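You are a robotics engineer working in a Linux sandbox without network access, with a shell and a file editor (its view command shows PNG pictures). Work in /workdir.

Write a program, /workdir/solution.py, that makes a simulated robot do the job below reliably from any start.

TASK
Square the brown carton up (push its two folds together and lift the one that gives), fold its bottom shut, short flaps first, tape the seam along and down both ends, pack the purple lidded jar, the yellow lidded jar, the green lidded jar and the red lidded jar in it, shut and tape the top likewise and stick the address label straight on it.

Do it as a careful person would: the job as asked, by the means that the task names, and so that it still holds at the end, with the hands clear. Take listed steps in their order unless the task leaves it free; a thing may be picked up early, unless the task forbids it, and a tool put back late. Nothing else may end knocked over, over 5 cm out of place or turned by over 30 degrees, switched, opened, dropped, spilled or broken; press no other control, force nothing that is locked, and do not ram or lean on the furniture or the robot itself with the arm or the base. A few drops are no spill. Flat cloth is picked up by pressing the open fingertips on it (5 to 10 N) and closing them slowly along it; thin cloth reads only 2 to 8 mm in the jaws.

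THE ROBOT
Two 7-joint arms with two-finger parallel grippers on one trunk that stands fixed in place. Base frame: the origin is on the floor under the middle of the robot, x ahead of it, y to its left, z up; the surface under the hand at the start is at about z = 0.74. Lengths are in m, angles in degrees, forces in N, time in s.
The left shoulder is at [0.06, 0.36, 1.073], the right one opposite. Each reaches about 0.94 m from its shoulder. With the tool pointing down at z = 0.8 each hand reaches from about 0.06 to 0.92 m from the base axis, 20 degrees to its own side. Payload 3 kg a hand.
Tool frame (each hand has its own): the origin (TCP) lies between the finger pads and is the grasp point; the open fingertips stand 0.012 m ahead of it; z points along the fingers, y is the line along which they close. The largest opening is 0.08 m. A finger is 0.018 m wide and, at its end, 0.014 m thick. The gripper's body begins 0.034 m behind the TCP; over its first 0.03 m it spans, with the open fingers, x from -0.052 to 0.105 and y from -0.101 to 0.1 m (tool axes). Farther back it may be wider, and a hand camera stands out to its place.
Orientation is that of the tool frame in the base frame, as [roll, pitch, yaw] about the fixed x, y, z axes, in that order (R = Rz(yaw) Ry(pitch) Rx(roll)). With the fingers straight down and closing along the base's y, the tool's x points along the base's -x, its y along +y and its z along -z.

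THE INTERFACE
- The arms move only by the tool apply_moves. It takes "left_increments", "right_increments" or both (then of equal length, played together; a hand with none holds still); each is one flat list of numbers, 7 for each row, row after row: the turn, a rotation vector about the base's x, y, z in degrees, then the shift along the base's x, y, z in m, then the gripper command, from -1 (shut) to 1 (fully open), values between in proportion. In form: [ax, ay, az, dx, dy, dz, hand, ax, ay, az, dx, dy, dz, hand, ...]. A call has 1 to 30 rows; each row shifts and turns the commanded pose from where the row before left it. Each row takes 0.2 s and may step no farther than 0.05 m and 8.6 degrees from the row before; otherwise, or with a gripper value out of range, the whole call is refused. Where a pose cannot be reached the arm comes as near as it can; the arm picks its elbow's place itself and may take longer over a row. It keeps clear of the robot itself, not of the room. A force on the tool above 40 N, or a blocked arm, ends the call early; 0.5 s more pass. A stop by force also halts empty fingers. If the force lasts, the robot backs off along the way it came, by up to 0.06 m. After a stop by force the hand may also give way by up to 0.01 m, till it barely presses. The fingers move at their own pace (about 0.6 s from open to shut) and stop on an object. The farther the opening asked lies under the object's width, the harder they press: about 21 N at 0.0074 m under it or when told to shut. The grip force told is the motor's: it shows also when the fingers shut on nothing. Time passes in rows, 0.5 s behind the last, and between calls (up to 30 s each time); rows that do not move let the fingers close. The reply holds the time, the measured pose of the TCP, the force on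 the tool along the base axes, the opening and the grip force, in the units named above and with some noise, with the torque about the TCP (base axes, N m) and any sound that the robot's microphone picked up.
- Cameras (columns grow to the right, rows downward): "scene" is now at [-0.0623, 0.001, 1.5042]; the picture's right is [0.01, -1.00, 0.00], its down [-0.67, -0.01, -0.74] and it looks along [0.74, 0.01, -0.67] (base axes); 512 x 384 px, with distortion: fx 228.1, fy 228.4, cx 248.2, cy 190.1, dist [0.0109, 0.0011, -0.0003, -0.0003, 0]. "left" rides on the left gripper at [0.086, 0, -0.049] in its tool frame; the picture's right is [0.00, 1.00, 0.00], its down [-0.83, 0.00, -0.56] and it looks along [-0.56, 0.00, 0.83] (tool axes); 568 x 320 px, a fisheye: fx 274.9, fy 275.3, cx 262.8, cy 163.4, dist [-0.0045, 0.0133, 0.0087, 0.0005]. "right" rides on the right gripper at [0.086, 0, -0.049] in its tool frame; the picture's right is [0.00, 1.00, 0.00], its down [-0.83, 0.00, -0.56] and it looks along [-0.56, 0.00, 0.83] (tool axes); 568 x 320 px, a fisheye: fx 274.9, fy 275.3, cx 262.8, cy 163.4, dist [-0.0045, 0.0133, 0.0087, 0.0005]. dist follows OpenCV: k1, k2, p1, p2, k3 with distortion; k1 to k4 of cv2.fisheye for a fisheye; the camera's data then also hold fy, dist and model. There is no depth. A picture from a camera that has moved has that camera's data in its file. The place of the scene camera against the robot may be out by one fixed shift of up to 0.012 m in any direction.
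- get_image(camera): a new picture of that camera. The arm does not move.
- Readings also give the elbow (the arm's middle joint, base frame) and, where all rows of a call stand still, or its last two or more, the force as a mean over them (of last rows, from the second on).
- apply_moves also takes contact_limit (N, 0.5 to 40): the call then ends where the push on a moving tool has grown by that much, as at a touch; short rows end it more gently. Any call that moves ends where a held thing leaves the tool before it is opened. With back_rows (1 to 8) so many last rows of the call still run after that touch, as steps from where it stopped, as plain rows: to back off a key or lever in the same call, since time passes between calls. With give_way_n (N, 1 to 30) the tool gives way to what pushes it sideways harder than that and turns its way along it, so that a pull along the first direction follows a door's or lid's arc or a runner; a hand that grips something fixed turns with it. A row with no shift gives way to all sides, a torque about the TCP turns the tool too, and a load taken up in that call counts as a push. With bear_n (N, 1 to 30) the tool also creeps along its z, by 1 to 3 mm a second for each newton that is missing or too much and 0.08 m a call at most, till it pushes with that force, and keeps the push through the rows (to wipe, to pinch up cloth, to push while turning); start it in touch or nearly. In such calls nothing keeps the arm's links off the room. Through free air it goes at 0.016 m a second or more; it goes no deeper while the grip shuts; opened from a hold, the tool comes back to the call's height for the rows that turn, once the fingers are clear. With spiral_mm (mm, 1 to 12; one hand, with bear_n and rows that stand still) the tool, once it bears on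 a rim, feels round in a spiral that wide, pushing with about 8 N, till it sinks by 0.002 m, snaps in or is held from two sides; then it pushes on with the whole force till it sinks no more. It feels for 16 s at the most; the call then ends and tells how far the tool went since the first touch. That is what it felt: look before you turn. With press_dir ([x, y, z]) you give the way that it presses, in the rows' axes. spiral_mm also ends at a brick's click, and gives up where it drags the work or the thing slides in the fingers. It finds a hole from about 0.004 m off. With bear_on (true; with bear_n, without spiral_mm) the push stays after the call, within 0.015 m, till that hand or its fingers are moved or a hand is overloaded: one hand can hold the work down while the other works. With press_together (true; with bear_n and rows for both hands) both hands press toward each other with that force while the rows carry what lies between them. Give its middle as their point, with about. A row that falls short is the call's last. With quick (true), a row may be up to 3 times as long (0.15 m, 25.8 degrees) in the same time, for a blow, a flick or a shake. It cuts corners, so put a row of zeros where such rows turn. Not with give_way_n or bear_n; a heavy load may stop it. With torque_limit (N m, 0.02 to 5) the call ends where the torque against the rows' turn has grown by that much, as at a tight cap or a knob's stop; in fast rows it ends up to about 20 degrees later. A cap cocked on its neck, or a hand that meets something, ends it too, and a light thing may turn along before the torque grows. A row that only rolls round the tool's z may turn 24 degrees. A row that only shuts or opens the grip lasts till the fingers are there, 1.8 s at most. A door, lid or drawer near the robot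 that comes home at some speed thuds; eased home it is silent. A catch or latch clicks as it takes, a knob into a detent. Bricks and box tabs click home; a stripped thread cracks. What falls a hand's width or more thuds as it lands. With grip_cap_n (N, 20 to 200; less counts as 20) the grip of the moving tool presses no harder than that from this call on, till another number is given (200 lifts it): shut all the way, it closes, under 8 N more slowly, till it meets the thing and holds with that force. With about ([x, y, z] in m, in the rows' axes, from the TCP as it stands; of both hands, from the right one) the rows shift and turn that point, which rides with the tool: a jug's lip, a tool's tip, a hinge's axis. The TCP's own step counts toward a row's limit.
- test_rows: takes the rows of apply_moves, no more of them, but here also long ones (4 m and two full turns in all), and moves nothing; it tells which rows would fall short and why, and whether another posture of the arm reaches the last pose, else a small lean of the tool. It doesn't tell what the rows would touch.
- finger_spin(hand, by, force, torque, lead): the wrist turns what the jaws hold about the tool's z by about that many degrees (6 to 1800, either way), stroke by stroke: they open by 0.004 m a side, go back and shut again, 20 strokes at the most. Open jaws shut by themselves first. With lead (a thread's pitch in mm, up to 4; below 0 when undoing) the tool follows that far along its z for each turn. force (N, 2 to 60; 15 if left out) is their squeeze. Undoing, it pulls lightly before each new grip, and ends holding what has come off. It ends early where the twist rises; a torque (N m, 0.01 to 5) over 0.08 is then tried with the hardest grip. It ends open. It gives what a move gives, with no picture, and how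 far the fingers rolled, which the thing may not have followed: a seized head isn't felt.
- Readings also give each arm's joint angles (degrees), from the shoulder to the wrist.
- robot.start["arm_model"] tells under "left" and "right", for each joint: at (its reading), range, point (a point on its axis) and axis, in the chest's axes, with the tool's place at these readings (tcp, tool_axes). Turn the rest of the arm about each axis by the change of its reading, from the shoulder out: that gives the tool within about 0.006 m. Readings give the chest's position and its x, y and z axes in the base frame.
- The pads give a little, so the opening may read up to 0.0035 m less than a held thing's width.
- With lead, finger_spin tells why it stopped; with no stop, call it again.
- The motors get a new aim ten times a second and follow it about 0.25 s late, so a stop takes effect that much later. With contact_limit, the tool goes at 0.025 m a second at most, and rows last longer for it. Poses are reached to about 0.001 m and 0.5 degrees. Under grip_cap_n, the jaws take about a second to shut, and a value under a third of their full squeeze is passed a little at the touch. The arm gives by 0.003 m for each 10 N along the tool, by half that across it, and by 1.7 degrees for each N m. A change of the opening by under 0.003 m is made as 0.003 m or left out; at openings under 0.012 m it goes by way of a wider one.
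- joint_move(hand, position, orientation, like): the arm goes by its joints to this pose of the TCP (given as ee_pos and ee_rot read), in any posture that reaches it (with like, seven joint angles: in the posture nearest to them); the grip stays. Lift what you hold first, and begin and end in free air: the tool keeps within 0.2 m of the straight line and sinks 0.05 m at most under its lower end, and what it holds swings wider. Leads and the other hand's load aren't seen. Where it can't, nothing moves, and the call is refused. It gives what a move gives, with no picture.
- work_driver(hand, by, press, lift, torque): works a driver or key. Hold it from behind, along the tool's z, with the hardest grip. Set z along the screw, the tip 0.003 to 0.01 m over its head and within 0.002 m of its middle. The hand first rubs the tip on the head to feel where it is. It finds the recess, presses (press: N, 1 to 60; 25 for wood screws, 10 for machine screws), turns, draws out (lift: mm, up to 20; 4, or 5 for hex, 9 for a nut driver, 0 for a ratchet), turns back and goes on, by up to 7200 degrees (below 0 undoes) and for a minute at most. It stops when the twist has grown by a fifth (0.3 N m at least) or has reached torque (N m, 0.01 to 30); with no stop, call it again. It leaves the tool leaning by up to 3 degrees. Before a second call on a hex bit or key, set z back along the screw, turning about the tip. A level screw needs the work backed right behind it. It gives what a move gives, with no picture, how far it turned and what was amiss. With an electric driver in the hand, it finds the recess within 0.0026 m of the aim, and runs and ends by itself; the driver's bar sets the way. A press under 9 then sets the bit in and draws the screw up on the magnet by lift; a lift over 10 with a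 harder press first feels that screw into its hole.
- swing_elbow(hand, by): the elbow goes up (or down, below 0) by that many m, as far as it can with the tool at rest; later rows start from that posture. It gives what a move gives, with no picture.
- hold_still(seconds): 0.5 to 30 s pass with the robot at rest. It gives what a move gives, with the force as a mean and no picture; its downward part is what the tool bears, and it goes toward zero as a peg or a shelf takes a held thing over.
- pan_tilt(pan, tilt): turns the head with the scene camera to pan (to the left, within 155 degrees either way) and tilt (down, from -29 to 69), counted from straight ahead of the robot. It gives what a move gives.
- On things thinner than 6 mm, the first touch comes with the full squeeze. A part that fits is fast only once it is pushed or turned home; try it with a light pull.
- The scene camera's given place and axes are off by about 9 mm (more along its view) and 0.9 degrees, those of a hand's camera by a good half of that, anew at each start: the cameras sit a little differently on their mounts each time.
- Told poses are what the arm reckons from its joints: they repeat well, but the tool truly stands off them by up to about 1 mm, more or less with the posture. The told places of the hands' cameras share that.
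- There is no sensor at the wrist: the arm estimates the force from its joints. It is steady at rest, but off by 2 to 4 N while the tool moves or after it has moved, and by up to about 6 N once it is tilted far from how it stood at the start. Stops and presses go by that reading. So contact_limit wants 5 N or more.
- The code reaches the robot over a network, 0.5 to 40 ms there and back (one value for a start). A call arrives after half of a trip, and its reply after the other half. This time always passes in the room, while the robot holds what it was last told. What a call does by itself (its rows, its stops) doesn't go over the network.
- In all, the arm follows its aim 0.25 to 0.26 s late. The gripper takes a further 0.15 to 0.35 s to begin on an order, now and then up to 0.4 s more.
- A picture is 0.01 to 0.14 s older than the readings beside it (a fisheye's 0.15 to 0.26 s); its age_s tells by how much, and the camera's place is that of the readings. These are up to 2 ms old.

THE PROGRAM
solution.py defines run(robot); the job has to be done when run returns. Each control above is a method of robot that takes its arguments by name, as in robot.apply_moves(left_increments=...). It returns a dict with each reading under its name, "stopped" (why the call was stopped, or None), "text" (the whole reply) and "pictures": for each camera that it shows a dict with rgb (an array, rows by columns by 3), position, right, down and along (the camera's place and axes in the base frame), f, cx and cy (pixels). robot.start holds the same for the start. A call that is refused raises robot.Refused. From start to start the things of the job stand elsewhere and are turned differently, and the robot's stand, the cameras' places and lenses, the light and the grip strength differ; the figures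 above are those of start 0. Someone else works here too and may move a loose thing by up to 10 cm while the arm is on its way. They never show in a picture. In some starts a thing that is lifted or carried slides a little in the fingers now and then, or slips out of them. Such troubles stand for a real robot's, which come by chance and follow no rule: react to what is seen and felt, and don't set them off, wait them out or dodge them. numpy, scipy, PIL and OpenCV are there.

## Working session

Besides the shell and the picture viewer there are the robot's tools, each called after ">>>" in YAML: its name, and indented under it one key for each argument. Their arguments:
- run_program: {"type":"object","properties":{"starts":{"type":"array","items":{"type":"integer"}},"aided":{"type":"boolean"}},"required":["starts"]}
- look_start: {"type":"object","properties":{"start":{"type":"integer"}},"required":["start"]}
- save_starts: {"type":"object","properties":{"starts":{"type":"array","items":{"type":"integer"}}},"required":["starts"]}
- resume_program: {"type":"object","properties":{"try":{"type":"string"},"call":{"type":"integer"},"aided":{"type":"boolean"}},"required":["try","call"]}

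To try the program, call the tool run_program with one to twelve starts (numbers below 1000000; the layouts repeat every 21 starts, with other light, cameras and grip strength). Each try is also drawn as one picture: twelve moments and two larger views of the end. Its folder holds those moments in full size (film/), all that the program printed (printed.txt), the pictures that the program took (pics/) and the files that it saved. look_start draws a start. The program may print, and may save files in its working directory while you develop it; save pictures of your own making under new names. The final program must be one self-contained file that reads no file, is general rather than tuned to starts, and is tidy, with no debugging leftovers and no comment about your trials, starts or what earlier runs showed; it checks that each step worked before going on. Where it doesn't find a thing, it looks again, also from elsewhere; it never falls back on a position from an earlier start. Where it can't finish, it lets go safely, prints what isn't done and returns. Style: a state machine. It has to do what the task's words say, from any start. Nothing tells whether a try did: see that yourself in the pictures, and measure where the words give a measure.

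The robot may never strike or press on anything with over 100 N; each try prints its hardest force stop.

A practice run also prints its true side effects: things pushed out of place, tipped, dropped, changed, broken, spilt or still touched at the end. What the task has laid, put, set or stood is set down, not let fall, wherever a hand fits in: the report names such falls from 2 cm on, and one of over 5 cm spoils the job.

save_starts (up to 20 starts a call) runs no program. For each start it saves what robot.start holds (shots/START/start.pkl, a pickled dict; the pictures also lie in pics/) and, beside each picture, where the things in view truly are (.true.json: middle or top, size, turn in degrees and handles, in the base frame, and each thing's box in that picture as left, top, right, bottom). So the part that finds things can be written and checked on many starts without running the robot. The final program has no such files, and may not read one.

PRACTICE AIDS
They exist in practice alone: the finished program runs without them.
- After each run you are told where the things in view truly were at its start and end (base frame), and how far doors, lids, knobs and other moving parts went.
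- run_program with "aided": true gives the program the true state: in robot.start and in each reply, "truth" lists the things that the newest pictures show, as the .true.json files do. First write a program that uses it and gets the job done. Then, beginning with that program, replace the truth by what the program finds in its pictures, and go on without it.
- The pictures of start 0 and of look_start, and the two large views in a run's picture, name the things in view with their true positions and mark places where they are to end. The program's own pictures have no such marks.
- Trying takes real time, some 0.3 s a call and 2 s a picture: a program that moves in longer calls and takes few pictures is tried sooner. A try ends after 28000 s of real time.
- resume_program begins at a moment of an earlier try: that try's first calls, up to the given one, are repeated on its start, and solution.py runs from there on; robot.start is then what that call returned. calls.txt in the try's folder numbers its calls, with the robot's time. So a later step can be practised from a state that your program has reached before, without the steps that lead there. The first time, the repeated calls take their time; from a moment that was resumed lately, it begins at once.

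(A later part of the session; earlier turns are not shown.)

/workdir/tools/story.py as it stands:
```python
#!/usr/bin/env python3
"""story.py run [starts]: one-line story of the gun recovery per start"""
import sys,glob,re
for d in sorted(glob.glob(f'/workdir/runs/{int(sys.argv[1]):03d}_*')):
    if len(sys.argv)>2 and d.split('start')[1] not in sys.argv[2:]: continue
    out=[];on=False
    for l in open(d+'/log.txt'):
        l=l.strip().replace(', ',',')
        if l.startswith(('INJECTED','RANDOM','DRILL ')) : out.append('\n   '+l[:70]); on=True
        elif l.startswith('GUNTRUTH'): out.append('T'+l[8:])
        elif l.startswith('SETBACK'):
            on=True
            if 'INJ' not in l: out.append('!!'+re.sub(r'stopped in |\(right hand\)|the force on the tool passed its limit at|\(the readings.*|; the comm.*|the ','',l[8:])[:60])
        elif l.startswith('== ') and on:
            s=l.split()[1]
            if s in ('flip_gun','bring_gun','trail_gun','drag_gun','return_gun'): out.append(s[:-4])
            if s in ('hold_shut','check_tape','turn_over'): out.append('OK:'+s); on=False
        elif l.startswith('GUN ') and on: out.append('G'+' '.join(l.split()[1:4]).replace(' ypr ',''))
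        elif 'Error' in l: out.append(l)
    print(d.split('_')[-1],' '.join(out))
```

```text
truly, at the start (base frame, m): brown carton middle [0.724, 0.006, 0.742], turned -105.0 degrees; purple lidded jar middle [0.762, 0.29, 0.782], turned -98.0 degrees; brown carton inside top [0.681, 0.017, 0.813], turned -105.0 degrees; yellow lidded jar middle [0.762, 0.2, 0.782], turned -80.0 degrees; green lidded jar middle [0.848, 0.29, 0.782], turned -85.0 degrees; red lidded jar middle [0.848, 0.2, 0.782], turned -102.0 degrees; address label middle [0.849, -0.3, 0.815], turned -83.0 degrees; brown carton right bottom flap middle [0.602, -0.133, 0.744], turned to -0.0 degrees (shut 90.0, open 0.0); brown carton back bottom flap middle [0.605, -0.108, 0.751], turned to 0.0 degrees (shut 90.0, open 0.0); brown carton back wall middle [0.688, -0.13, 0.751], turned to 178.0 degrees (shut 90.0, open 0.0); brown carton back top flap middle [0.772, -0.152, 0.751], turned to 0.0 degrees (shut 90.0, open 0.0); brown carton front bottom flap middle [0.64, 0.028, 0.742], turned to 0.0 degrees (shut 90.0, open 0.0); brown carton left bottom flap middle [0.65, 0.051, 0.748], turned to 0.0 degrees (shut 90.0, open 0.0); brown carton left wall middle [0.73, 0.03, 0.748], turned to 2.0 degrees (shut 90.0, open 0.0); red tape gun middle [0.746, -0.44, 0.769], turned 14.0 degrees; brown carton front top flap middle [0.807, -0.016, 0.742], turned to 0.0 degrees (shut 90.0, open 0.0)
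truly, at the end (base frame, m): brown carton middle [0.638, -0.153, 0.861], turned -5.0 degrees; purple lidded jar middle [0.762, 0.29, 0.782], turned -98.0 degrees; brown carton inside top [0.644, -0.082, 0.906], turned -5.0 degrees; yellow lidded jar middle [0.762, 0.2, 0.782], turned -80.0 degrees; green lidded jar middle [0.848, 0.29, 0.782], turned -85.0 degrees; red lidded jar middle [0.848, 0.2, 0.782], turned -102.0 degrees; address label middle [0.849, -0.3, 0.815], turned -83.0 degrees; brown carton right bottom flap middle [0.708, -0.085, 0.908], turned to 89.7 degrees (shut 90.0, open 0.0); brown carton back bottom flap middle [0.652, -0.046, 0.912], turned to 89.9 degrees (shut 90.0, open 0.0); brown carton front bottom flap middle [0.641, -0.118, 0.912], turned to 89.9 degrees (shut 90.0, open 0.0); brown carton right wall middle [0.743, -0.089, 0.861], turned to 87.7 degrees (shut 90.0, open 0.0); brown carton back wall middle [0.655, -0.01, 0.861], turned to 92.3 degrees (shut 90.0, open 0.0); brown carton left bottom flap middle [0.586, -0.078, 0.908], turned to 89.7 degrees (shut 90.0, open 0.0); brown carton left wall middle [0.55, -0.074, 0.861], turned to 87.7 degrees (shut 90.0, open 0.0); brown carton back top flap middle [0.655, -0.011, 0.775], turned to 1.0 degrees (shut 90.0, open 0.0); red tape gun middle [0.874, 0.062, 0.769], turned -115.0 degrees
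truly, parts that move: brown carton right bottom flap turns from 90 (shut) to 0 (open) degrees: -0 at the start, -0 to 102.3 on the way, 89.7 at the end; brown carton back bottom flap turns from 90 (shut) to 0 (open) degrees: 0 at the start, -89.2 to 90.3 on the way, 89.9 at the end; brown carton back wall turns from 90 (shut) to 0 (open) degrees: 178 at the start, 47.2 to 178 on the way, 92.3 at the end; brown carton back top flap turns from 90 (shut) to 0 (open) degrees: 0 at the start, -1.1 to 1.4 on the way, 1 at the end; brown carton front bottom flap turns from 90 (shut) to 0 (open) degrees: 0 at the start, -89.7 to 90.3 on the way, 89.9 at the end; brown carton left bottom flap turns from 90 (shut) to 0 (open) degrees: 0 at the start, 0 to 101.8 on the way, 89.7 at the end; brown carton left wall turns from 90 (shut) to 0 (open) degrees: 2 at the start, 2 to 89.2 on the way, 87.7 at the end; brown carton front top flap turns from 90 (shut) to 0 (open) degrees: 0 at the start, -2.5 to 6.4 on the way, 0.9 at the end
Setback in take_gun: stopped in row 7 (right hand): the held thing left the tool; the commanded pose is now the measured one
Setback in tape_far_end: INJ: the held thing left the tool
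Setback in seize_gun: the right hand fell short of its aim
Setback in seize_gun: the right hand fell short of its aim
Setback in seize_gun: the right hand fell short of its aim
Setback in seize_gun: the right hand fell short of its aim

start 11: the program ran to its end; ended at 348 s after 198 calls; force stops 0; side effects: none; picture: runs/082_start11/film.png
truly, at the start (base frame, m): brown carton middle [0.742, 0.018, 0.742], turned -88.0 degrees; purple lidded jar middle [0.761, 0.285, 0.782], turned -100.0 degrees; brown carton inside top [0.697, 0.016, 0.813], turned -88.0 degrees; yellow lidded jar middle [0.757, 0.195, 0.782], turned -82.0 degrees; green lidded jar middle [0.846, 0.282, 0.782], turned -87.0 degrees; red lidded jar middle [0.843, 0.192, 0.782], turned -104.0 degrees; address label middle [0.822, -0.276, 0.815], turned -92.0 degrees; brown carton back bottom flap middle [0.661, -0.125, 0.751], turned to 0.0 degrees (shut 90.0, open 0.0); brown carton back wall middle [0.747, -0.122, 0.751], turned to 178.0 degrees (shut 90.0, open 0.0); label feeder middle [0.848, -0.277, 0.777], turned -92.0 degrees; brown carton front bottom flap middle [0.655, 0.014, 0.742], turned to 0.0 degrees (shut 90.0, open 0.0); brown carton back top flap middle [0.834, -0.118, 0.751], turned to 0.0 degrees (shut 90.0, open 0.0); brown carton left bottom flap middle [0.658, 0.04, 0.748], turned to 0.0 degrees (shut 90.0, open 0.0); red tape gun middle [0.756, -0.464, 0.769], turned 3.0 degrees; brown carton left wall middle [0.741, 0.043, 0.748], turned to 2.0 degrees (shut 90.0, open 0.0)
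truly, at the end (base frame, m): brown carton middle [0.649, -0.146, 0.861], turned -3.0 degrees; purple lidded jar middle [0.761, 0.285, 0.782], turned -100.0 degrees; brown carton inside top [0.653, -0.074, 0.906], turned -3.0 degrees; yellow lidded jar middle [0.757, 0.195, 0.782], turned -82.0 degrees; green lidded jar middle [0.846, 0.282, 0.782], turned -87.0 degrees; red lidded jar middle [0.843, 0.192, 0.782], turned -104.0 degrees; address label middle [0.822, -0.276, 0.815], turned -92.0 degrees; brown carton front bottom flap middle [0.651, -0.11, 0.912], turned to 90.3 degrees (shut 90.0, open 0.0); brown carton back bottom flap middle [0.661, -0.039, 0.912], turned to 90.3 degrees (shut 90.0, open 0.0); brown carton left bottom flap middle [0.595, -0.072, 0.908], turned to 90.0 degrees (shut 90.0, open 0.0); brown carton right bottom flap middle [0.717, -0.077, 0.908], turned to 90.0 degrees (shut 90.0, open 0.0); brown carton back wall middle [0.663, -0.003, 0.861], turned to 92.5 degrees (shut 90.0, open 0.0); brown carton left wall middle [0.559, -0.069, 0.861], turned to 87.5 degrees (shut 90.0, open 0.0); brown carton right wall middle [0.752, -0.08, 0.861], turned to 87.5 degrees (shut 90.0, open 0.0); brown carton back top flap middle [0.663, -0.004, 0.775], turned to 1.4 degrees (shut 90.0, open 0.0); brown carton front top flap middle [0.649, -0.146, 0.775], turned to 0.5 degrees (shut 90.0, open 0.0)
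truly, parts that move: brown carton back bottom flap turns from 90 (shut) to 0 (open) degrees: 0 at the start, -89.2 to 90.5 on the way, 90.3 at the end; brown carton back wall turns from 90 (shut) to 0 (open) degrees: 178 at the start, 46.8 to 178 on the way, 92.5 at the end; brown carton front bottom flap turns from 90 (shut) to 0 (open) degrees: 0 at the start, -87.7 to 90.3 on the way, 90.3 at the end; brown carton back top flap turns from 90 (shut) to 0 (open) degrees: 0 at the start, -1.8 to 1.4 on the way, 1.4 at the end; brown carton left bottom flap turns from 90 (shut) to 0 (open) degrees: 0 at the start, 0 to 104.8 on the way, 90 at the end; brown carton left wall turns from 90 (shut) to 0 (open) degrees: 2 at the start, 2 to 89.2 on the way, 87.5 at the end; brown carton right bottom flap turns from 90 (shut) to 0 (open) degrees: -0 at the start, -0 to 99.7 on the way, 90 at the end; brown carton left top flap turns from 90 (shut) to 0 (open) degrees: 0 at the start, 0 to 0 on the way, 0 at the end

start 14: the program ran to its end; ended at 521 s after 297 calls; force stops 0; side effects: none; picture: runs/082_start14/film.png
truly, at the start (base frame, m): brown carton middle [0.728, 0.019, 0.742], turned -101.0 degrees; purple lidded jar middle [0.762, 0.29, 0.782], turned -98.0 degrees; brown carton inside top [0.684, 0.028, 0.813], turned -101.0 degrees; yellow lidded jar middle [0.762, 0.2, 0.782], turned -80.0 degrees; green lidded jar middle [0.848, 0.29, 0.782], turned -85.0 degrees; red lidded jar middle [0.848, 0.2, 0.782], turned -102.0 degrees; address label middle [0.85, -0.278, 0.815], turned -96.0 degrees; brown carton back wall middle [0.7, -0.118, 0.751], turned to 178.0 degrees (shut 90.0, open 0.0); brown carton back bottom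 flap middle [0.615, -0.101, 0.751], turned to 0.0 degrees (shut 90.0, open 0.0); brown carton back top flap middle [0.784, -0.136, 0.751], turned to 0.0 degrees (shut 90.0, open 0.0); brown carton front bottom flap middle [0.643, 0.036, 0.742], turned to 0.0 degrees (shut 90.0, open 0.0); brown carton left wall middle [0.733, 0.043, 0.748], turned to 2.0 degrees (shut 90.0, open 0.0); brown carton left bottom flap middle [0.652, 0.06, 0.748], turned to 0.0 degrees (shut 90.0, open 0.0); brown carton front top flap middle [0.812, 0.001, 0.742], turned to 0.0 degrees (shut 90.0, open 0.0); brown carton left top flap middle [0.813, 0.027, 0.748], turned to 0.0 degrees (shut 90.0, open 0.0); parcel board middle [0.805, 0.245, 0.745], turned -90.0 degrees
truly, at the end (base frame, m): brown carton middle [0.646, -0.146, 0.861], turned -5.0 degrees; purple lidded jar middle [0.762, 0.29, 0.782], turned -98.0 degrees; brown carton inside top [0.651, -0.074, 0.906], turned -5.0 degrees; yellow lidded jar middle [0.762, 0.2, 0.782], turned -80.0 degrees; green lidded jar middle [0.848, 0.29, 0.782], turned -85.0 degrees; red lidded jar middle [0.848, 0.2, 0.782], turned -102.0 degrees; address label middle [0.85, -0.278, 0.815], turned -96.0 degrees; brown carton front bottom flap middle [0.648, -0.11, 0.912], turned to 90.3 degrees (shut 90.0, open 0.0); brown carton back bottom flap middle [0.66, -0.039, 0.912], turned to 90.3 degrees (shut 90.0, open 0.0); brown carton left bottom flap middle [0.593, -0.071, 0.908], turned to 90.0 degrees (shut 90.0, open 0.0); brown carton right bottom flap middle [0.715, -0.078, 0.908], turned to 90.0 degrees (shut 90.0, open 0.0); brown carton back wall middle [0.663, -0.003, 0.861], turned to 92.4 degrees (shut 90.0, open 0.0); brown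 carton left wall middle [0.558, -0.066, 0.861], turned to 87.6 degrees (shut 90.0, open 0.0); brown carton right wall middle [0.751, -0.083, 0.861], turned to 87.6 degrees (shut 90.0, open 0.0); brown carton front top flap middle [0.646, -0.145, 0.775], turned to 1.0 degrees (shut 90.0, open 0.0); brown carton back top flap middle [0.663, -0.004, 0.775], turned to 0.9 degrees (shut 90.0, open 0.0)
truly, parts that move: brown carton back wall turns from 90 (shut) to 0 (open) degrees: 178 at the start, 46.9 to 178 on the way, 92.4 at the end; brown carton back bottom flap turns from 90 (shut) to 0 (open) degrees: 0 at the start, -88.6 to 90.6 on the way, 90.3 at the end; brown carton back top flap turns from 90 (shut) to 0 (open) degrees: 0 at the start, -0.6 to 2.3 on the way, 0.9 at the end; brown carton front bottom flap turns from 90 (shut) to 0 (open) degrees: 0 at the start, -90.9 to 90.3 on the way, 90.3 at the end; brown carton left wall turns from 90 (shut) to 0 (open) degrees: 2 at the start, 2 to 89.5 on the way, 87.6 at the end; brown carton left bottom flap turns from 90 (shut) to 0 (open) degrees: 0 at the start, 0 to 103.2 on the way, 90 at the end; brown carton front top flap turns from 90 (shut) to 0 (open) degrees: 0 at the start, -2.1 to 5.5 on the way, 1 at the end; brown carton left top flap turns from 90 (shut) to 0 (open) degrees: 0 at the start, 0 to 0 on the way, 0 at the end
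Setback in tape_far_end: the tape gun has slid in the fingers
Setback in lay_gun: INJ: the held thing left the tool

start 15: the program ran to its end; ended at 518 s after 311 calls; force stops 0; side effects: none; picture: runs/082_start15/film.png
truly, at the start (base frame, m): brown carton middle [0.723, 0.021, 0.742], turned -97.0 degrees; purple lidded jar middle [0.756, 0.284, 0.782], turned -88.0 degrees; brown carton inside top [0.678, 0.027, 0.813], turned -97.0 degrees; yellow lidded jar middle [0.772, 0.195, 0.782], turned -70.0 degrees; green lidded jar middle [0.84, 0.3, 0.782], turned -75.0 degrees; red lidded jar middle [0.857, 0.211, 0.782], turned -92.0 degrees; address label middle [0.852, -0.296, 0.815], turned -89.0 degrees; brown carton back bottom flap middle [0.619, -0.106, 0.751], turned to 0.0 degrees (shut 90.0, open 0.0); brown carton back wall middle [0.704, -0.117, 0.751], turned to 178.0 degrees (shut 90.0, open 0.0); brown carton front bottom flap middle [0.637, 0.033, 0.742], turned to 0.0 degrees (shut 90.0, open 0.0); brown carton back top flap middle [0.79, -0.129, 0.751], turned to 0.0 degrees (shut 90.0, open 0.0); brown carton left bottom flap middle [0.644, 0.057, 0.748], turned to 0.0 degrees (shut 90.0, open 0.0); parcel board middle [0.806, 0.248, 0.745], turned -80.0 degrees; brown carton left wall middle [0.726, 0.046, 0.748], turned to 2.0 degrees (shut 90.0, open 0.0); brown carton front top flap middle [0.808, 0.01, 0.742], turned to 0.0 degrees (shut 90.0, open 0.0); brown carton left top flap middle [0.808, 0.036, 0.748], turned to 0.0 degrees (shut 90.0, open 0.0)
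truly, at the end (base frame, m): brown carton middle [0.637, -0.146, 0.861], turned -3.0 degrees; purple lidded jar middle [0.756, 0.284, 0.782], turned -88.0 degrees; brown carton inside top [0.64, -0.075, 0.906], turned -3.0 degrees; yellow lidded jar middle [0.772, 0.195, 0.782], turned -70.0 degrees; green lidded jar middle [0.84, 0.3, 0.782], turned -75.0 degrees; red lidded jar middle [0.857, 0.211, 0.782], turned -92.0 degrees; address label middle [0.852, -0.296, 0.815], turned -89.0 degrees; brown carton front bottom flap middle [0.639, -0.111, 0.912], turned to 90.3 degrees (shut 90.0, open 0.0); brown carton back bottom flap middle [0.646, -0.039, 0.912], turned to 90.3 degrees (shut 90.0, open 0.0); brown carton left bottom flap middle [0.581, -0.073, 0.908], turned to 90.0 degrees (shut 90.0, open 0.0); brown carton right bottom flap middle [0.703, -0.077, 0.908], turned to 90.0 degrees (shut 90.0, open 0.0); brown carton back wall middle [0.647, -0.003, 0.861], turned to 91.7 degrees (shut 90.0, open 0.0); brown carton left wall middle [0.545, -0.07, 0.861], turned to 88.3 degrees (shut 90.0, open 0.0); brown carton right wall middle [0.739, -0.079, 0.861], turned to 88.3 degrees (shut 90.0, open 0.0); brown carton front top flap middle [0.637, -0.146, 0.775], turned to 0.7 degrees (shut 90.0, open 0.0); brown carton back top flap middle [0.647, -0.004, 0.775], turned to 1.8 degrees (shut 90.0, open 0.0)
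truly, parts that move: brown carton back bottom flap turns from 90 (shut) to 0 (open) degrees: 0 at the start, -89 to 90.3 on the way, 90.3 at the end; brown carton back wall turns from 90 (shut) to 0 (open) degrees: 178 at the start, 45.9 to 178 on the way, 91.7 at the end; brown carton front bottom flap turns from 90 (shut) to 0 (open) degrees: 0 at the start, -88.9 to 90.3 on the way, 90.3 at the end; brown carton back top flap turns from 90 (shut) to 0 (open) degrees: 0 at the start, -0.8 to 2.1 on the way, 1.8 at the end; brown carton left bottom flap turns from 90 (shut) to 0 (open) degrees: 0 at the start, 0 to 103.7 on the way, 90 at the end; brown carton left wall turns from 90 (shut) to 0 (open) degrees: 2 at the start, 2 to 90.3 on the way, 88.3 at the end; brown carton front top flap turns from 90 (shut) to 0 (open) degrees: 0 at the start, -1.8 to 4.9 on the way, 0.7 at the end; brown carton left top flap turns from 90 (shut) to 0 (open) degrees: 0 at the start, 0 to 0 on the way, -0 at the end
Setback in take_gun: INJ: the held thing left the tool
Setback in take_gun: stopped in row 6 (right hand): the held thing left the tool; the commanded pose is now the measured one

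start 18: the program ran to its end; ended at 449 s after 270 calls; force stops 0; side effects: none; picture: runs/082_start18/film.png
truly, at the start (base frame, m): brown carton middle [0.729, 0.015, 0.742], turned -96.0 degrees; purple lidded jar middle [0.762, 0.29, 0.782], turned -98.0 degrees; brown carton inside top [0.685, 0.02, 0.813], turned -96.0 degrees; yellow lidded jar middle [0.762, 0.2, 0.782], turned -80.0 degrees; green lidded jar middle [0.848, 0.29, 0.782], turned -85.0 degrees; red lidded jar middle [0.848, 0.2, 0.782], turned -102.0 degrees; address label middle [0.841, -0.3, 0.815], turned -84.0 degrees; brown carton back bottom flap middle [0.63, -0.115, 0.751], turned to 0.0 degrees (shut 90.0, open 0.0); brown carton back wall middle [0.716, -0.124, 0.751], turned to 178.0 degrees (shut 90.0, open 0.0); brown carton back top flap middle [0.801, -0.132, 0.751], turned to 0.0 degrees (shut 90.0, open 0.0); brown carton front bottom flap middle [0.644, 0.024, 0.742], turned to 0.0 degrees (shut 90.0, open 0.0); brown carton left bottom flap middle [0.65, 0.049, 0.748], turned to 0.0 degrees (shut 90.0, open 0.0); brown carton left wall middle [0.732, 0.04, 0.748], turned to 2.0 degrees (shut 90.0, open 0.0); brown carton front top flap middle [0.815, 0.007, 0.742], turned to 0.0 degrees (shut 90.0, open 0.0); label feeder middle [0.867, -0.297, 0.777], turned -84.0 degrees; brown carton left top flap middle [0.814, 0.032, 0.748], turned to 0.0 degrees (shut 90.0, open 0.0)
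truly, at the end (base frame, m): brown carton middle [0.639, -0.151, 0.861], turned -4.0 degrees; purple lidded jar middle [0.762, 0.29, 0.782], turned -98.0 degrees; brown carton inside top [0.644, -0.08, 0.906], turned -4.0 degrees; yellow lidded jar middle [0.762, 0.2, 0.782], turned -80.0 degrees; green lidded jar middle [0.848, 0.29, 0.782], turned -85.0 degrees; red lidded jar middle [0.848, 0.2, 0.782], turned -102.0 degrees; address label middle [0.841, -0.3, 0.815], turned -84.0 degrees; brown carton back bottom flap middle [0.652, -0.037, 0.934], turned to 52.6 degrees (shut 90.0, open 0.0); brown carton left bottom flap middle [0.585, -0.077, 0.909], turned to 88.5 degrees (shut 90.0, open 0.0); brown carton front bottom flap middle [0.641, -0.123, 0.934], turned to 52.7 degrees (shut 90.0, open 0.0); brown carton right bottom flap middle [0.708, -0.083, 0.909], turned to 88.5 degrees (shut 90.0, open 0.0); brown carton back wall middle [0.654, -0.008, 0.861], turned to 92.2 degrees (shut 90.0, open 0.0); brown carton left wall middle [0.55, -0.073, 0.861], turned to 87.8 degrees (shut 90.0, open 0.0); brown carton right wall middle [0.743, -0.087, 0.861], turned to 87.8 degrees (shut 90.0, open 0.0); brown carton back top flap middle [0.654, -0.009, 0.775], turned to 0.4 degrees (shut 90.0, open 0.0); red tape gun middle [0.961, -0.103, 0.821], turned 168.0 degrees
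truly, parts that move: brown carton back bottom flap turns from 90 (shut) to 0 (open) degrees: 0 at the start, -89 to 90.3 on the way, 52.6 at the end; brown carton back wall turns from 90 (shut) to 0 (open) degrees: 178 at the start, 47.4 to 178 on the way, 92.2 at the end; brown carton back top flap turns from 90 (shut) to 0 (open) degrees: 0 at the start, -1.1 to 0.8 on the way, 0.4 at the end; brown carton front bottom flap turns from 90 (shut) to 0 (open) degrees: 0 at the start, -88.8 to 90.3 on the way, 52.7 at the end; brown carton left bottom flap turns from 90 (shut) to 0 (open) degrees: 0 at the start, 0 to 104 on the way, 88.5 at the end; brown carton left wall turns from 90 (shut) to 0 (open) degrees: 2 at the start, 2 to 88.8 on the way, 87.8 at the end; brown carton front top flap turns from 90 (shut) to 0 (open) degrees: 0 at the start, -2.2 to 7.1 on the way, 1.6 at the end; brown carton left top flap turns from 90 (shut) to 0 (open) degrees: 0 at the start, 0 to 0 on the way, 0 at the end
Setback in tape_far_end: stopped in row 5 (right hand): the held thing left the tool; the commanded pose is now the measured one
Setback in seize_gun: the right hand fell short of its aim
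Setback in seize_gun: the right hand fell short of its aim
Setback in seize_gun: the right hand fell short of its aim
Setback in seize_gun: the right hand fell short of its aim
```

```bash
cd /workdir && python3 tools/story.py 82
```

```text
start1 
   INJECTED ('take_gun',3) [704,-469,796] gap 0.0216 T held fresh [750,-440,769] [663,-479,769] 13.0 0 !!take_gun row 7 : held thing left tool G[641,-433,769][-16,0,0] bring G[667,-480,769][14,0,0] OK:hold_shut 
   INJECTED ('tape_far_end',20) [805,-92,1126] gap 0.0 T dropped stale [817,-96,1071] [808,-96,1166] 173.0 90 GNone score [[0]] GNone score [[0.05]] GNone score [[0]] G[897,151,769][-116,0,0] !!seize_gun right hand fell short of its aim GNone score [[0.02]] GNone score [[0.06]] GNone score [[0]] G[897,150,769][-116,0,0] !!seize_gun right hand fell short of its aim GNone score [[0.03]] GNone score [[0.09]] GNone score [[0]] G[897,150,769][-116,0,0] !!seize_gun right hand fell short of its aim GNone score [[0.03]] GNone score [[0.07]] GNone score [[0]] G[897,150,769][-116,0,0] !!seize_gun right hand fell short of its aim 
   DRILL END recover {'plan': [('take_gun',13),('tape_far_end',22)],'rows
start11 
   DRILL END turn_over {'plan': [('tape_far_end',25),('carry_gun',3),('ta
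start14 
   INJECTED ('tape_far_end',2) [812,-86,1049] gap 0.022 T held fresh [816,-90,889] [806,-89,984] 174.0 90 
   INJECTED ('tape_far_end',1) [807,-86,1049] gap 0.0227 T held fresh [813,-91,890] [802,-89,985] 173.0 90 !!tape_far_end tape gun has slid in fingers return trail G[694,-441,769][4,0,0] bring G[670,-448,769][-7,0,0] OK:hold_shut 
   INJECTED ('lay_gun',18) [604,-444,804] gap 0.0 T dropped fresh [664,-430,769] [569,-436,769] -7.0 0 G[574,-436,769][-7,0,0] bring G[673,-451,769][-7,0,0] OK:check_tape 
   DRILL END turn_over {'plan': [('lay_gun',13)],'rows': 0,'state': 'take
start15 
   INJECTED ('take_gun',12) [706,-460,893] gap 0.0 T dropped fresh [695,-482,769] [601,-467,769] -20.0 0 G[604,-466,769][-20,0,0] bring G[665,-458,769][-1,0,0] OK:hold_shut 
   INJECTED ('take_gun',3) [708,-460,798] gap 0.0214 T held fresh [751,-445,769] [656,-457,769] -3.0 0 !!take_gun row 6 : held thing left tool G[647,-431,769][-19,0,0] bring G[665,-458,769][-1,0,0] OK:hold_shut 
   DRILL END turn_over {'plan': [('tape_far_end',23),('lay_gun',10)],'row
start18 
   INJECTED ('tape_far_end',6) [810,-87,1050] gap 0.0224 T held fresh [816,-91,890] [805,-90,985] 174.0 90 !!tape_far_end row 5 : held thing left tool GNone score [[0.14]] GNone score [[0.1]] GNone score [[0]] GNone score [[0.15]] G[1029,-116,881][169,32,270] !!seize_gun right hand fell short of its aim GNone score [[0.13]] GNone score [[0.1]] GNone score [[0]] GNone score [[0.15]] G[1030,-115,880][169,31,270] !!seize_gun right hand fell short of its aim GNone score [[0.12]] GNone score [[0.1]] GNone score [[0]] GNone score [[0.15]] G[1028,-116,881][169,32,270] !!seize_gun right hand fell short of its aim GNone score [[0.13]] GNone score [[0.11]] GNone score [[0]] GNone score [[0.18]] G[1029,-116,881][169,32,270] !!seize_gun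 right hand fell short of its aim 
   DRILL END recover {'plan': [('tape_far_end',26),('lay_gun',13),('lay_g
start58 
   INJECTED ('carry_gun',7) [782,-314,1030] gap 0.0218 T held fresh [798,-324,944] [781,-326,1038] 101.0 92 !!tape_far_end tape gun has slid in fingers return !!return_gun right hand fell short of its aim return !!return_gun right hand fell short of its aim return !!return_gun right hand fell short of its aim return trail G[640,-514,769][5,0,0] bring G[674,-500,769][6,0,0] OK:hold_shut 
   INJECTED ('carry_gun',8) [795,-276,1032] gap 0.0226 T held fresh [807,-281,944] [795,-280,1038] 171.0 90 !!tape_far_end tape gun has slid in fingers return !!return_gun right hand fell short of its aim return !!return_gun right hand fell short of its aim return trail G[633,-499,769][-3,0,0] bring G[673,-499,769][6,0,0] OK:hold_shut 
   INJECTED ('carry_gun',1) [716,-495,1002] gap 0.0276 T held fresh [695,-494,873] [705,-496,968] 169.0 90 !!carry_gun tape gun has slid in fingers return !!return_gun right hand fell short of its aim return trail G[677,-508,769][0,0,0] OK:hold_shut 
   DRILL END turn_over {'plan': [('tape_far_end',24)],'rows': 0,'state': 
start60 
   INJECTED ('take_gun',18) [702,-451,945] gap 0.0 T dropped stale [735,-464,909] [685,-431,983] -50.0 53 G[593,-597,769][22,0,0] bring G[662,-462,769][10,0,0] OK:hold_shut 
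   INJECTED ('take_gun',10) [704,-454,871] gap 0.0 T dropped fresh [725,-456,769] [630,-444,769] -17.0 0 G[634,-446,769][-17,0,0] bring G[660,-460,769][10,0,0] OK:hold_shut 
   INJECTED ('carry_gun',4) [728,-379,1032] gap 0.0 T dropped fresh [686,-380,789] [779,-390,772] 174.0 90 GNone score [[0.11]] GNone score [[0.18]] GNone score [[0.1]] GNone score [[0.17]] G[777,-390,772][174,-20,270] !!seize_gun fingers have met something above handle GNone score [[0.13]] GNone score [[0.17]] GNone score [[0.09]] GNone score [[0.16]] G[777,-390,771][174,-20,270] !!seize_gun fingers have met something above handle GNone score [[0.12]] GNone score [[0.17]] GNone score [[0.11]] GNone score [[0.16]] G[777,-390,772][174,-20,270] !!seize_gun fingers have met something above handle GNone score [[0.12]] GNone score [[0.16]] GNone score [[0.1]] GNone score [[0.15]] G[777,-390,772][174,-20,270] !!seize_gun fingers have met something above handle 
   DRILL END recover {'plan': [('tape_far_end',6)],'rows': 0,'state': 'se
start62 
   INJECTED ('carry_gun',8) [802,-237,1031] gap 0.0 T dropped fresh [852,-134,789] [907,-58,772] -126.0 90 GNone score [[0.13]] GNone score [[0]] GNone score [[0]] GNone score [[0.17]] GNone score [[0.23]] !!seize_gun tape gun is not to be seen GNone score [[0.11]] GNone score [[0]] GNone score [[0]] GNone score [[0.16]] GNone score [[0.24]] !!seize_gun tape gun is not to be seen GNone score [[0.12]] GNone score [[0]] GNone score [[0]] GNone score [[0.16]] GNone score [[0.24]] !!seize_gun tape gun is not to be seen GNone score [[0.06]] GNone score [[0]] GNone score [[0]] GNone score [[0.16]] GNone score [[0.23]] !!seize_gun tape gun is not to be seen 
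   DRILL END recover {'plan': [('carry_gun',6),('carry_gun',4),('tape_far
start64 
   INJECTED ('tape_far_end',5) [814,-91,1049] gap 0.0277 T held fresh [820,-97,889] [811,-96,984] 171.0 90 !!tape_far_end tape gun has slid in fingers return !!return_gun row 13 : held thing left tool GNone score [[0.22]] GNone score [[0.35]] GNone score [[0.25]] GNone score [[0.29]] G[750,-443,760][14,-4,181] bring GNone score [[0.21]] GNone score [[0.32]] GNone score [[0.24]] GNone score [[0.22]] G[660,-476,755][14,-4,179] flip trail !!trail_gun row 12 :  49 N  GNone score [[0.02]] GNone score [[0]] GNone score [[0.03]] GNone score [[0]] GNone score [[0]] !!seize_gun tape gun is not to be seen GNone score [[0]] GNone score [[0]] GNone score [[0.0]] GNone score [[0]] GNone score [[0]] !!seize_gun tape gun is not to be seen 
   DRILL END recover {'plan': [('carry_gun',1),('tape_far_end',2),('carry
start66 
   INJECTED ('tape_far_end',2) [816,-91,1048] gap 0.0218 T held fresh [821,-96,889] [811,-95,984] 174.0 90 !!tape_far_end tape gun has slid in fingers return !!return_gun right hand fell short of its aim return !!return_gun row 6 : held thing left tool GNone score [[0.19]] GNone score [[0.22]] GNone score [[0.26]] GNone score [[0.21]] G[699,-479,760][116,-4,181] bring GNone score [[0.24]] GNone score [[0.3]] GNone score [[0.25]] GNone score [[0.15]] G[650,-453,759][9,-4,180] flip trail !!trail_gun row 11 :  48 N  !!recover right hand fell short of its aim 
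   DRILL END recover {'plan': [('carry_gun',7),('carry_gun',3),('carry_gu
```

```bash
cd /workdir && wc -l src/*.py && ls runs | tail -20
```

```text
Run 057: long replays on start 0 can diverge (random slips). Label pinch at pitch 42 w/ raise 20mm OK (use swing like=(-50,57,58,108,-135,25,10)).
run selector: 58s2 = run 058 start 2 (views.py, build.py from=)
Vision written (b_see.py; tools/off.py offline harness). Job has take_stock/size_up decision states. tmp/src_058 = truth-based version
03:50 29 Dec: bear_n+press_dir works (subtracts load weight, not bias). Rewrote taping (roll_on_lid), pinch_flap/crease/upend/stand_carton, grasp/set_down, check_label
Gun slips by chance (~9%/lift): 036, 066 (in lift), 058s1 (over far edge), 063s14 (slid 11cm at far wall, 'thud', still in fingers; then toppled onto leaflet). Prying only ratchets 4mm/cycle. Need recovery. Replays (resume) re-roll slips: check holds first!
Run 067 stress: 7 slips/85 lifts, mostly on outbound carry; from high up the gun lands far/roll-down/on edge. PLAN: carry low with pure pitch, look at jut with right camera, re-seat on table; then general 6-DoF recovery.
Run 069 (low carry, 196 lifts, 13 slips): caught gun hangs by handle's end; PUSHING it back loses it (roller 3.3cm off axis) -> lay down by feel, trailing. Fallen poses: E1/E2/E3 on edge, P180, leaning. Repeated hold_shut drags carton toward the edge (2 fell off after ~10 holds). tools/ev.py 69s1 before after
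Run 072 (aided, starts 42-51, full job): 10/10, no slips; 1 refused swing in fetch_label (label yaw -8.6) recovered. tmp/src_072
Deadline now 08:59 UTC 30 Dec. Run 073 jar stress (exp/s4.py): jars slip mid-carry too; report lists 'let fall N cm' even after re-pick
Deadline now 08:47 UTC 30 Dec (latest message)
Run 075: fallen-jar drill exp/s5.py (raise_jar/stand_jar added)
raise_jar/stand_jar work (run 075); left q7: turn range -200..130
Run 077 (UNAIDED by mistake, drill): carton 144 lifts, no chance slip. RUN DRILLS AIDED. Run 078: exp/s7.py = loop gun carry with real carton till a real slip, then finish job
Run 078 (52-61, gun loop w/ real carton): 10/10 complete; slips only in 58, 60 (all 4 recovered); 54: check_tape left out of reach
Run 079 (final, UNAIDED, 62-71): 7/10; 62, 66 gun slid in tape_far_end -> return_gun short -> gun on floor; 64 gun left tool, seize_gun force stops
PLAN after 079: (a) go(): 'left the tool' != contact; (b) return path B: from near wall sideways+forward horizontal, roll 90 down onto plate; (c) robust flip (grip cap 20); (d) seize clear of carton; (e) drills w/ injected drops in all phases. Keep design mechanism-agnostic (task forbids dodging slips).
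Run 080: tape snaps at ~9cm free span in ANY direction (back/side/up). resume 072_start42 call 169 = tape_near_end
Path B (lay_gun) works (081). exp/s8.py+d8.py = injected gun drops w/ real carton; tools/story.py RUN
   302 src/a_base.py
   568 src/b_see.py
   918 src/c_job.py
   276 src/dev.py
  2064 total
079_start64
079_start65
079_start66
079_start67
079_start68
079_start69
079_start70
079_start71
080_start42
081_start42
082_start1
082_start11
082_start14
082_start15
082_start18
082_start58
082_start60
082_start62
082_start64
082_start66
```

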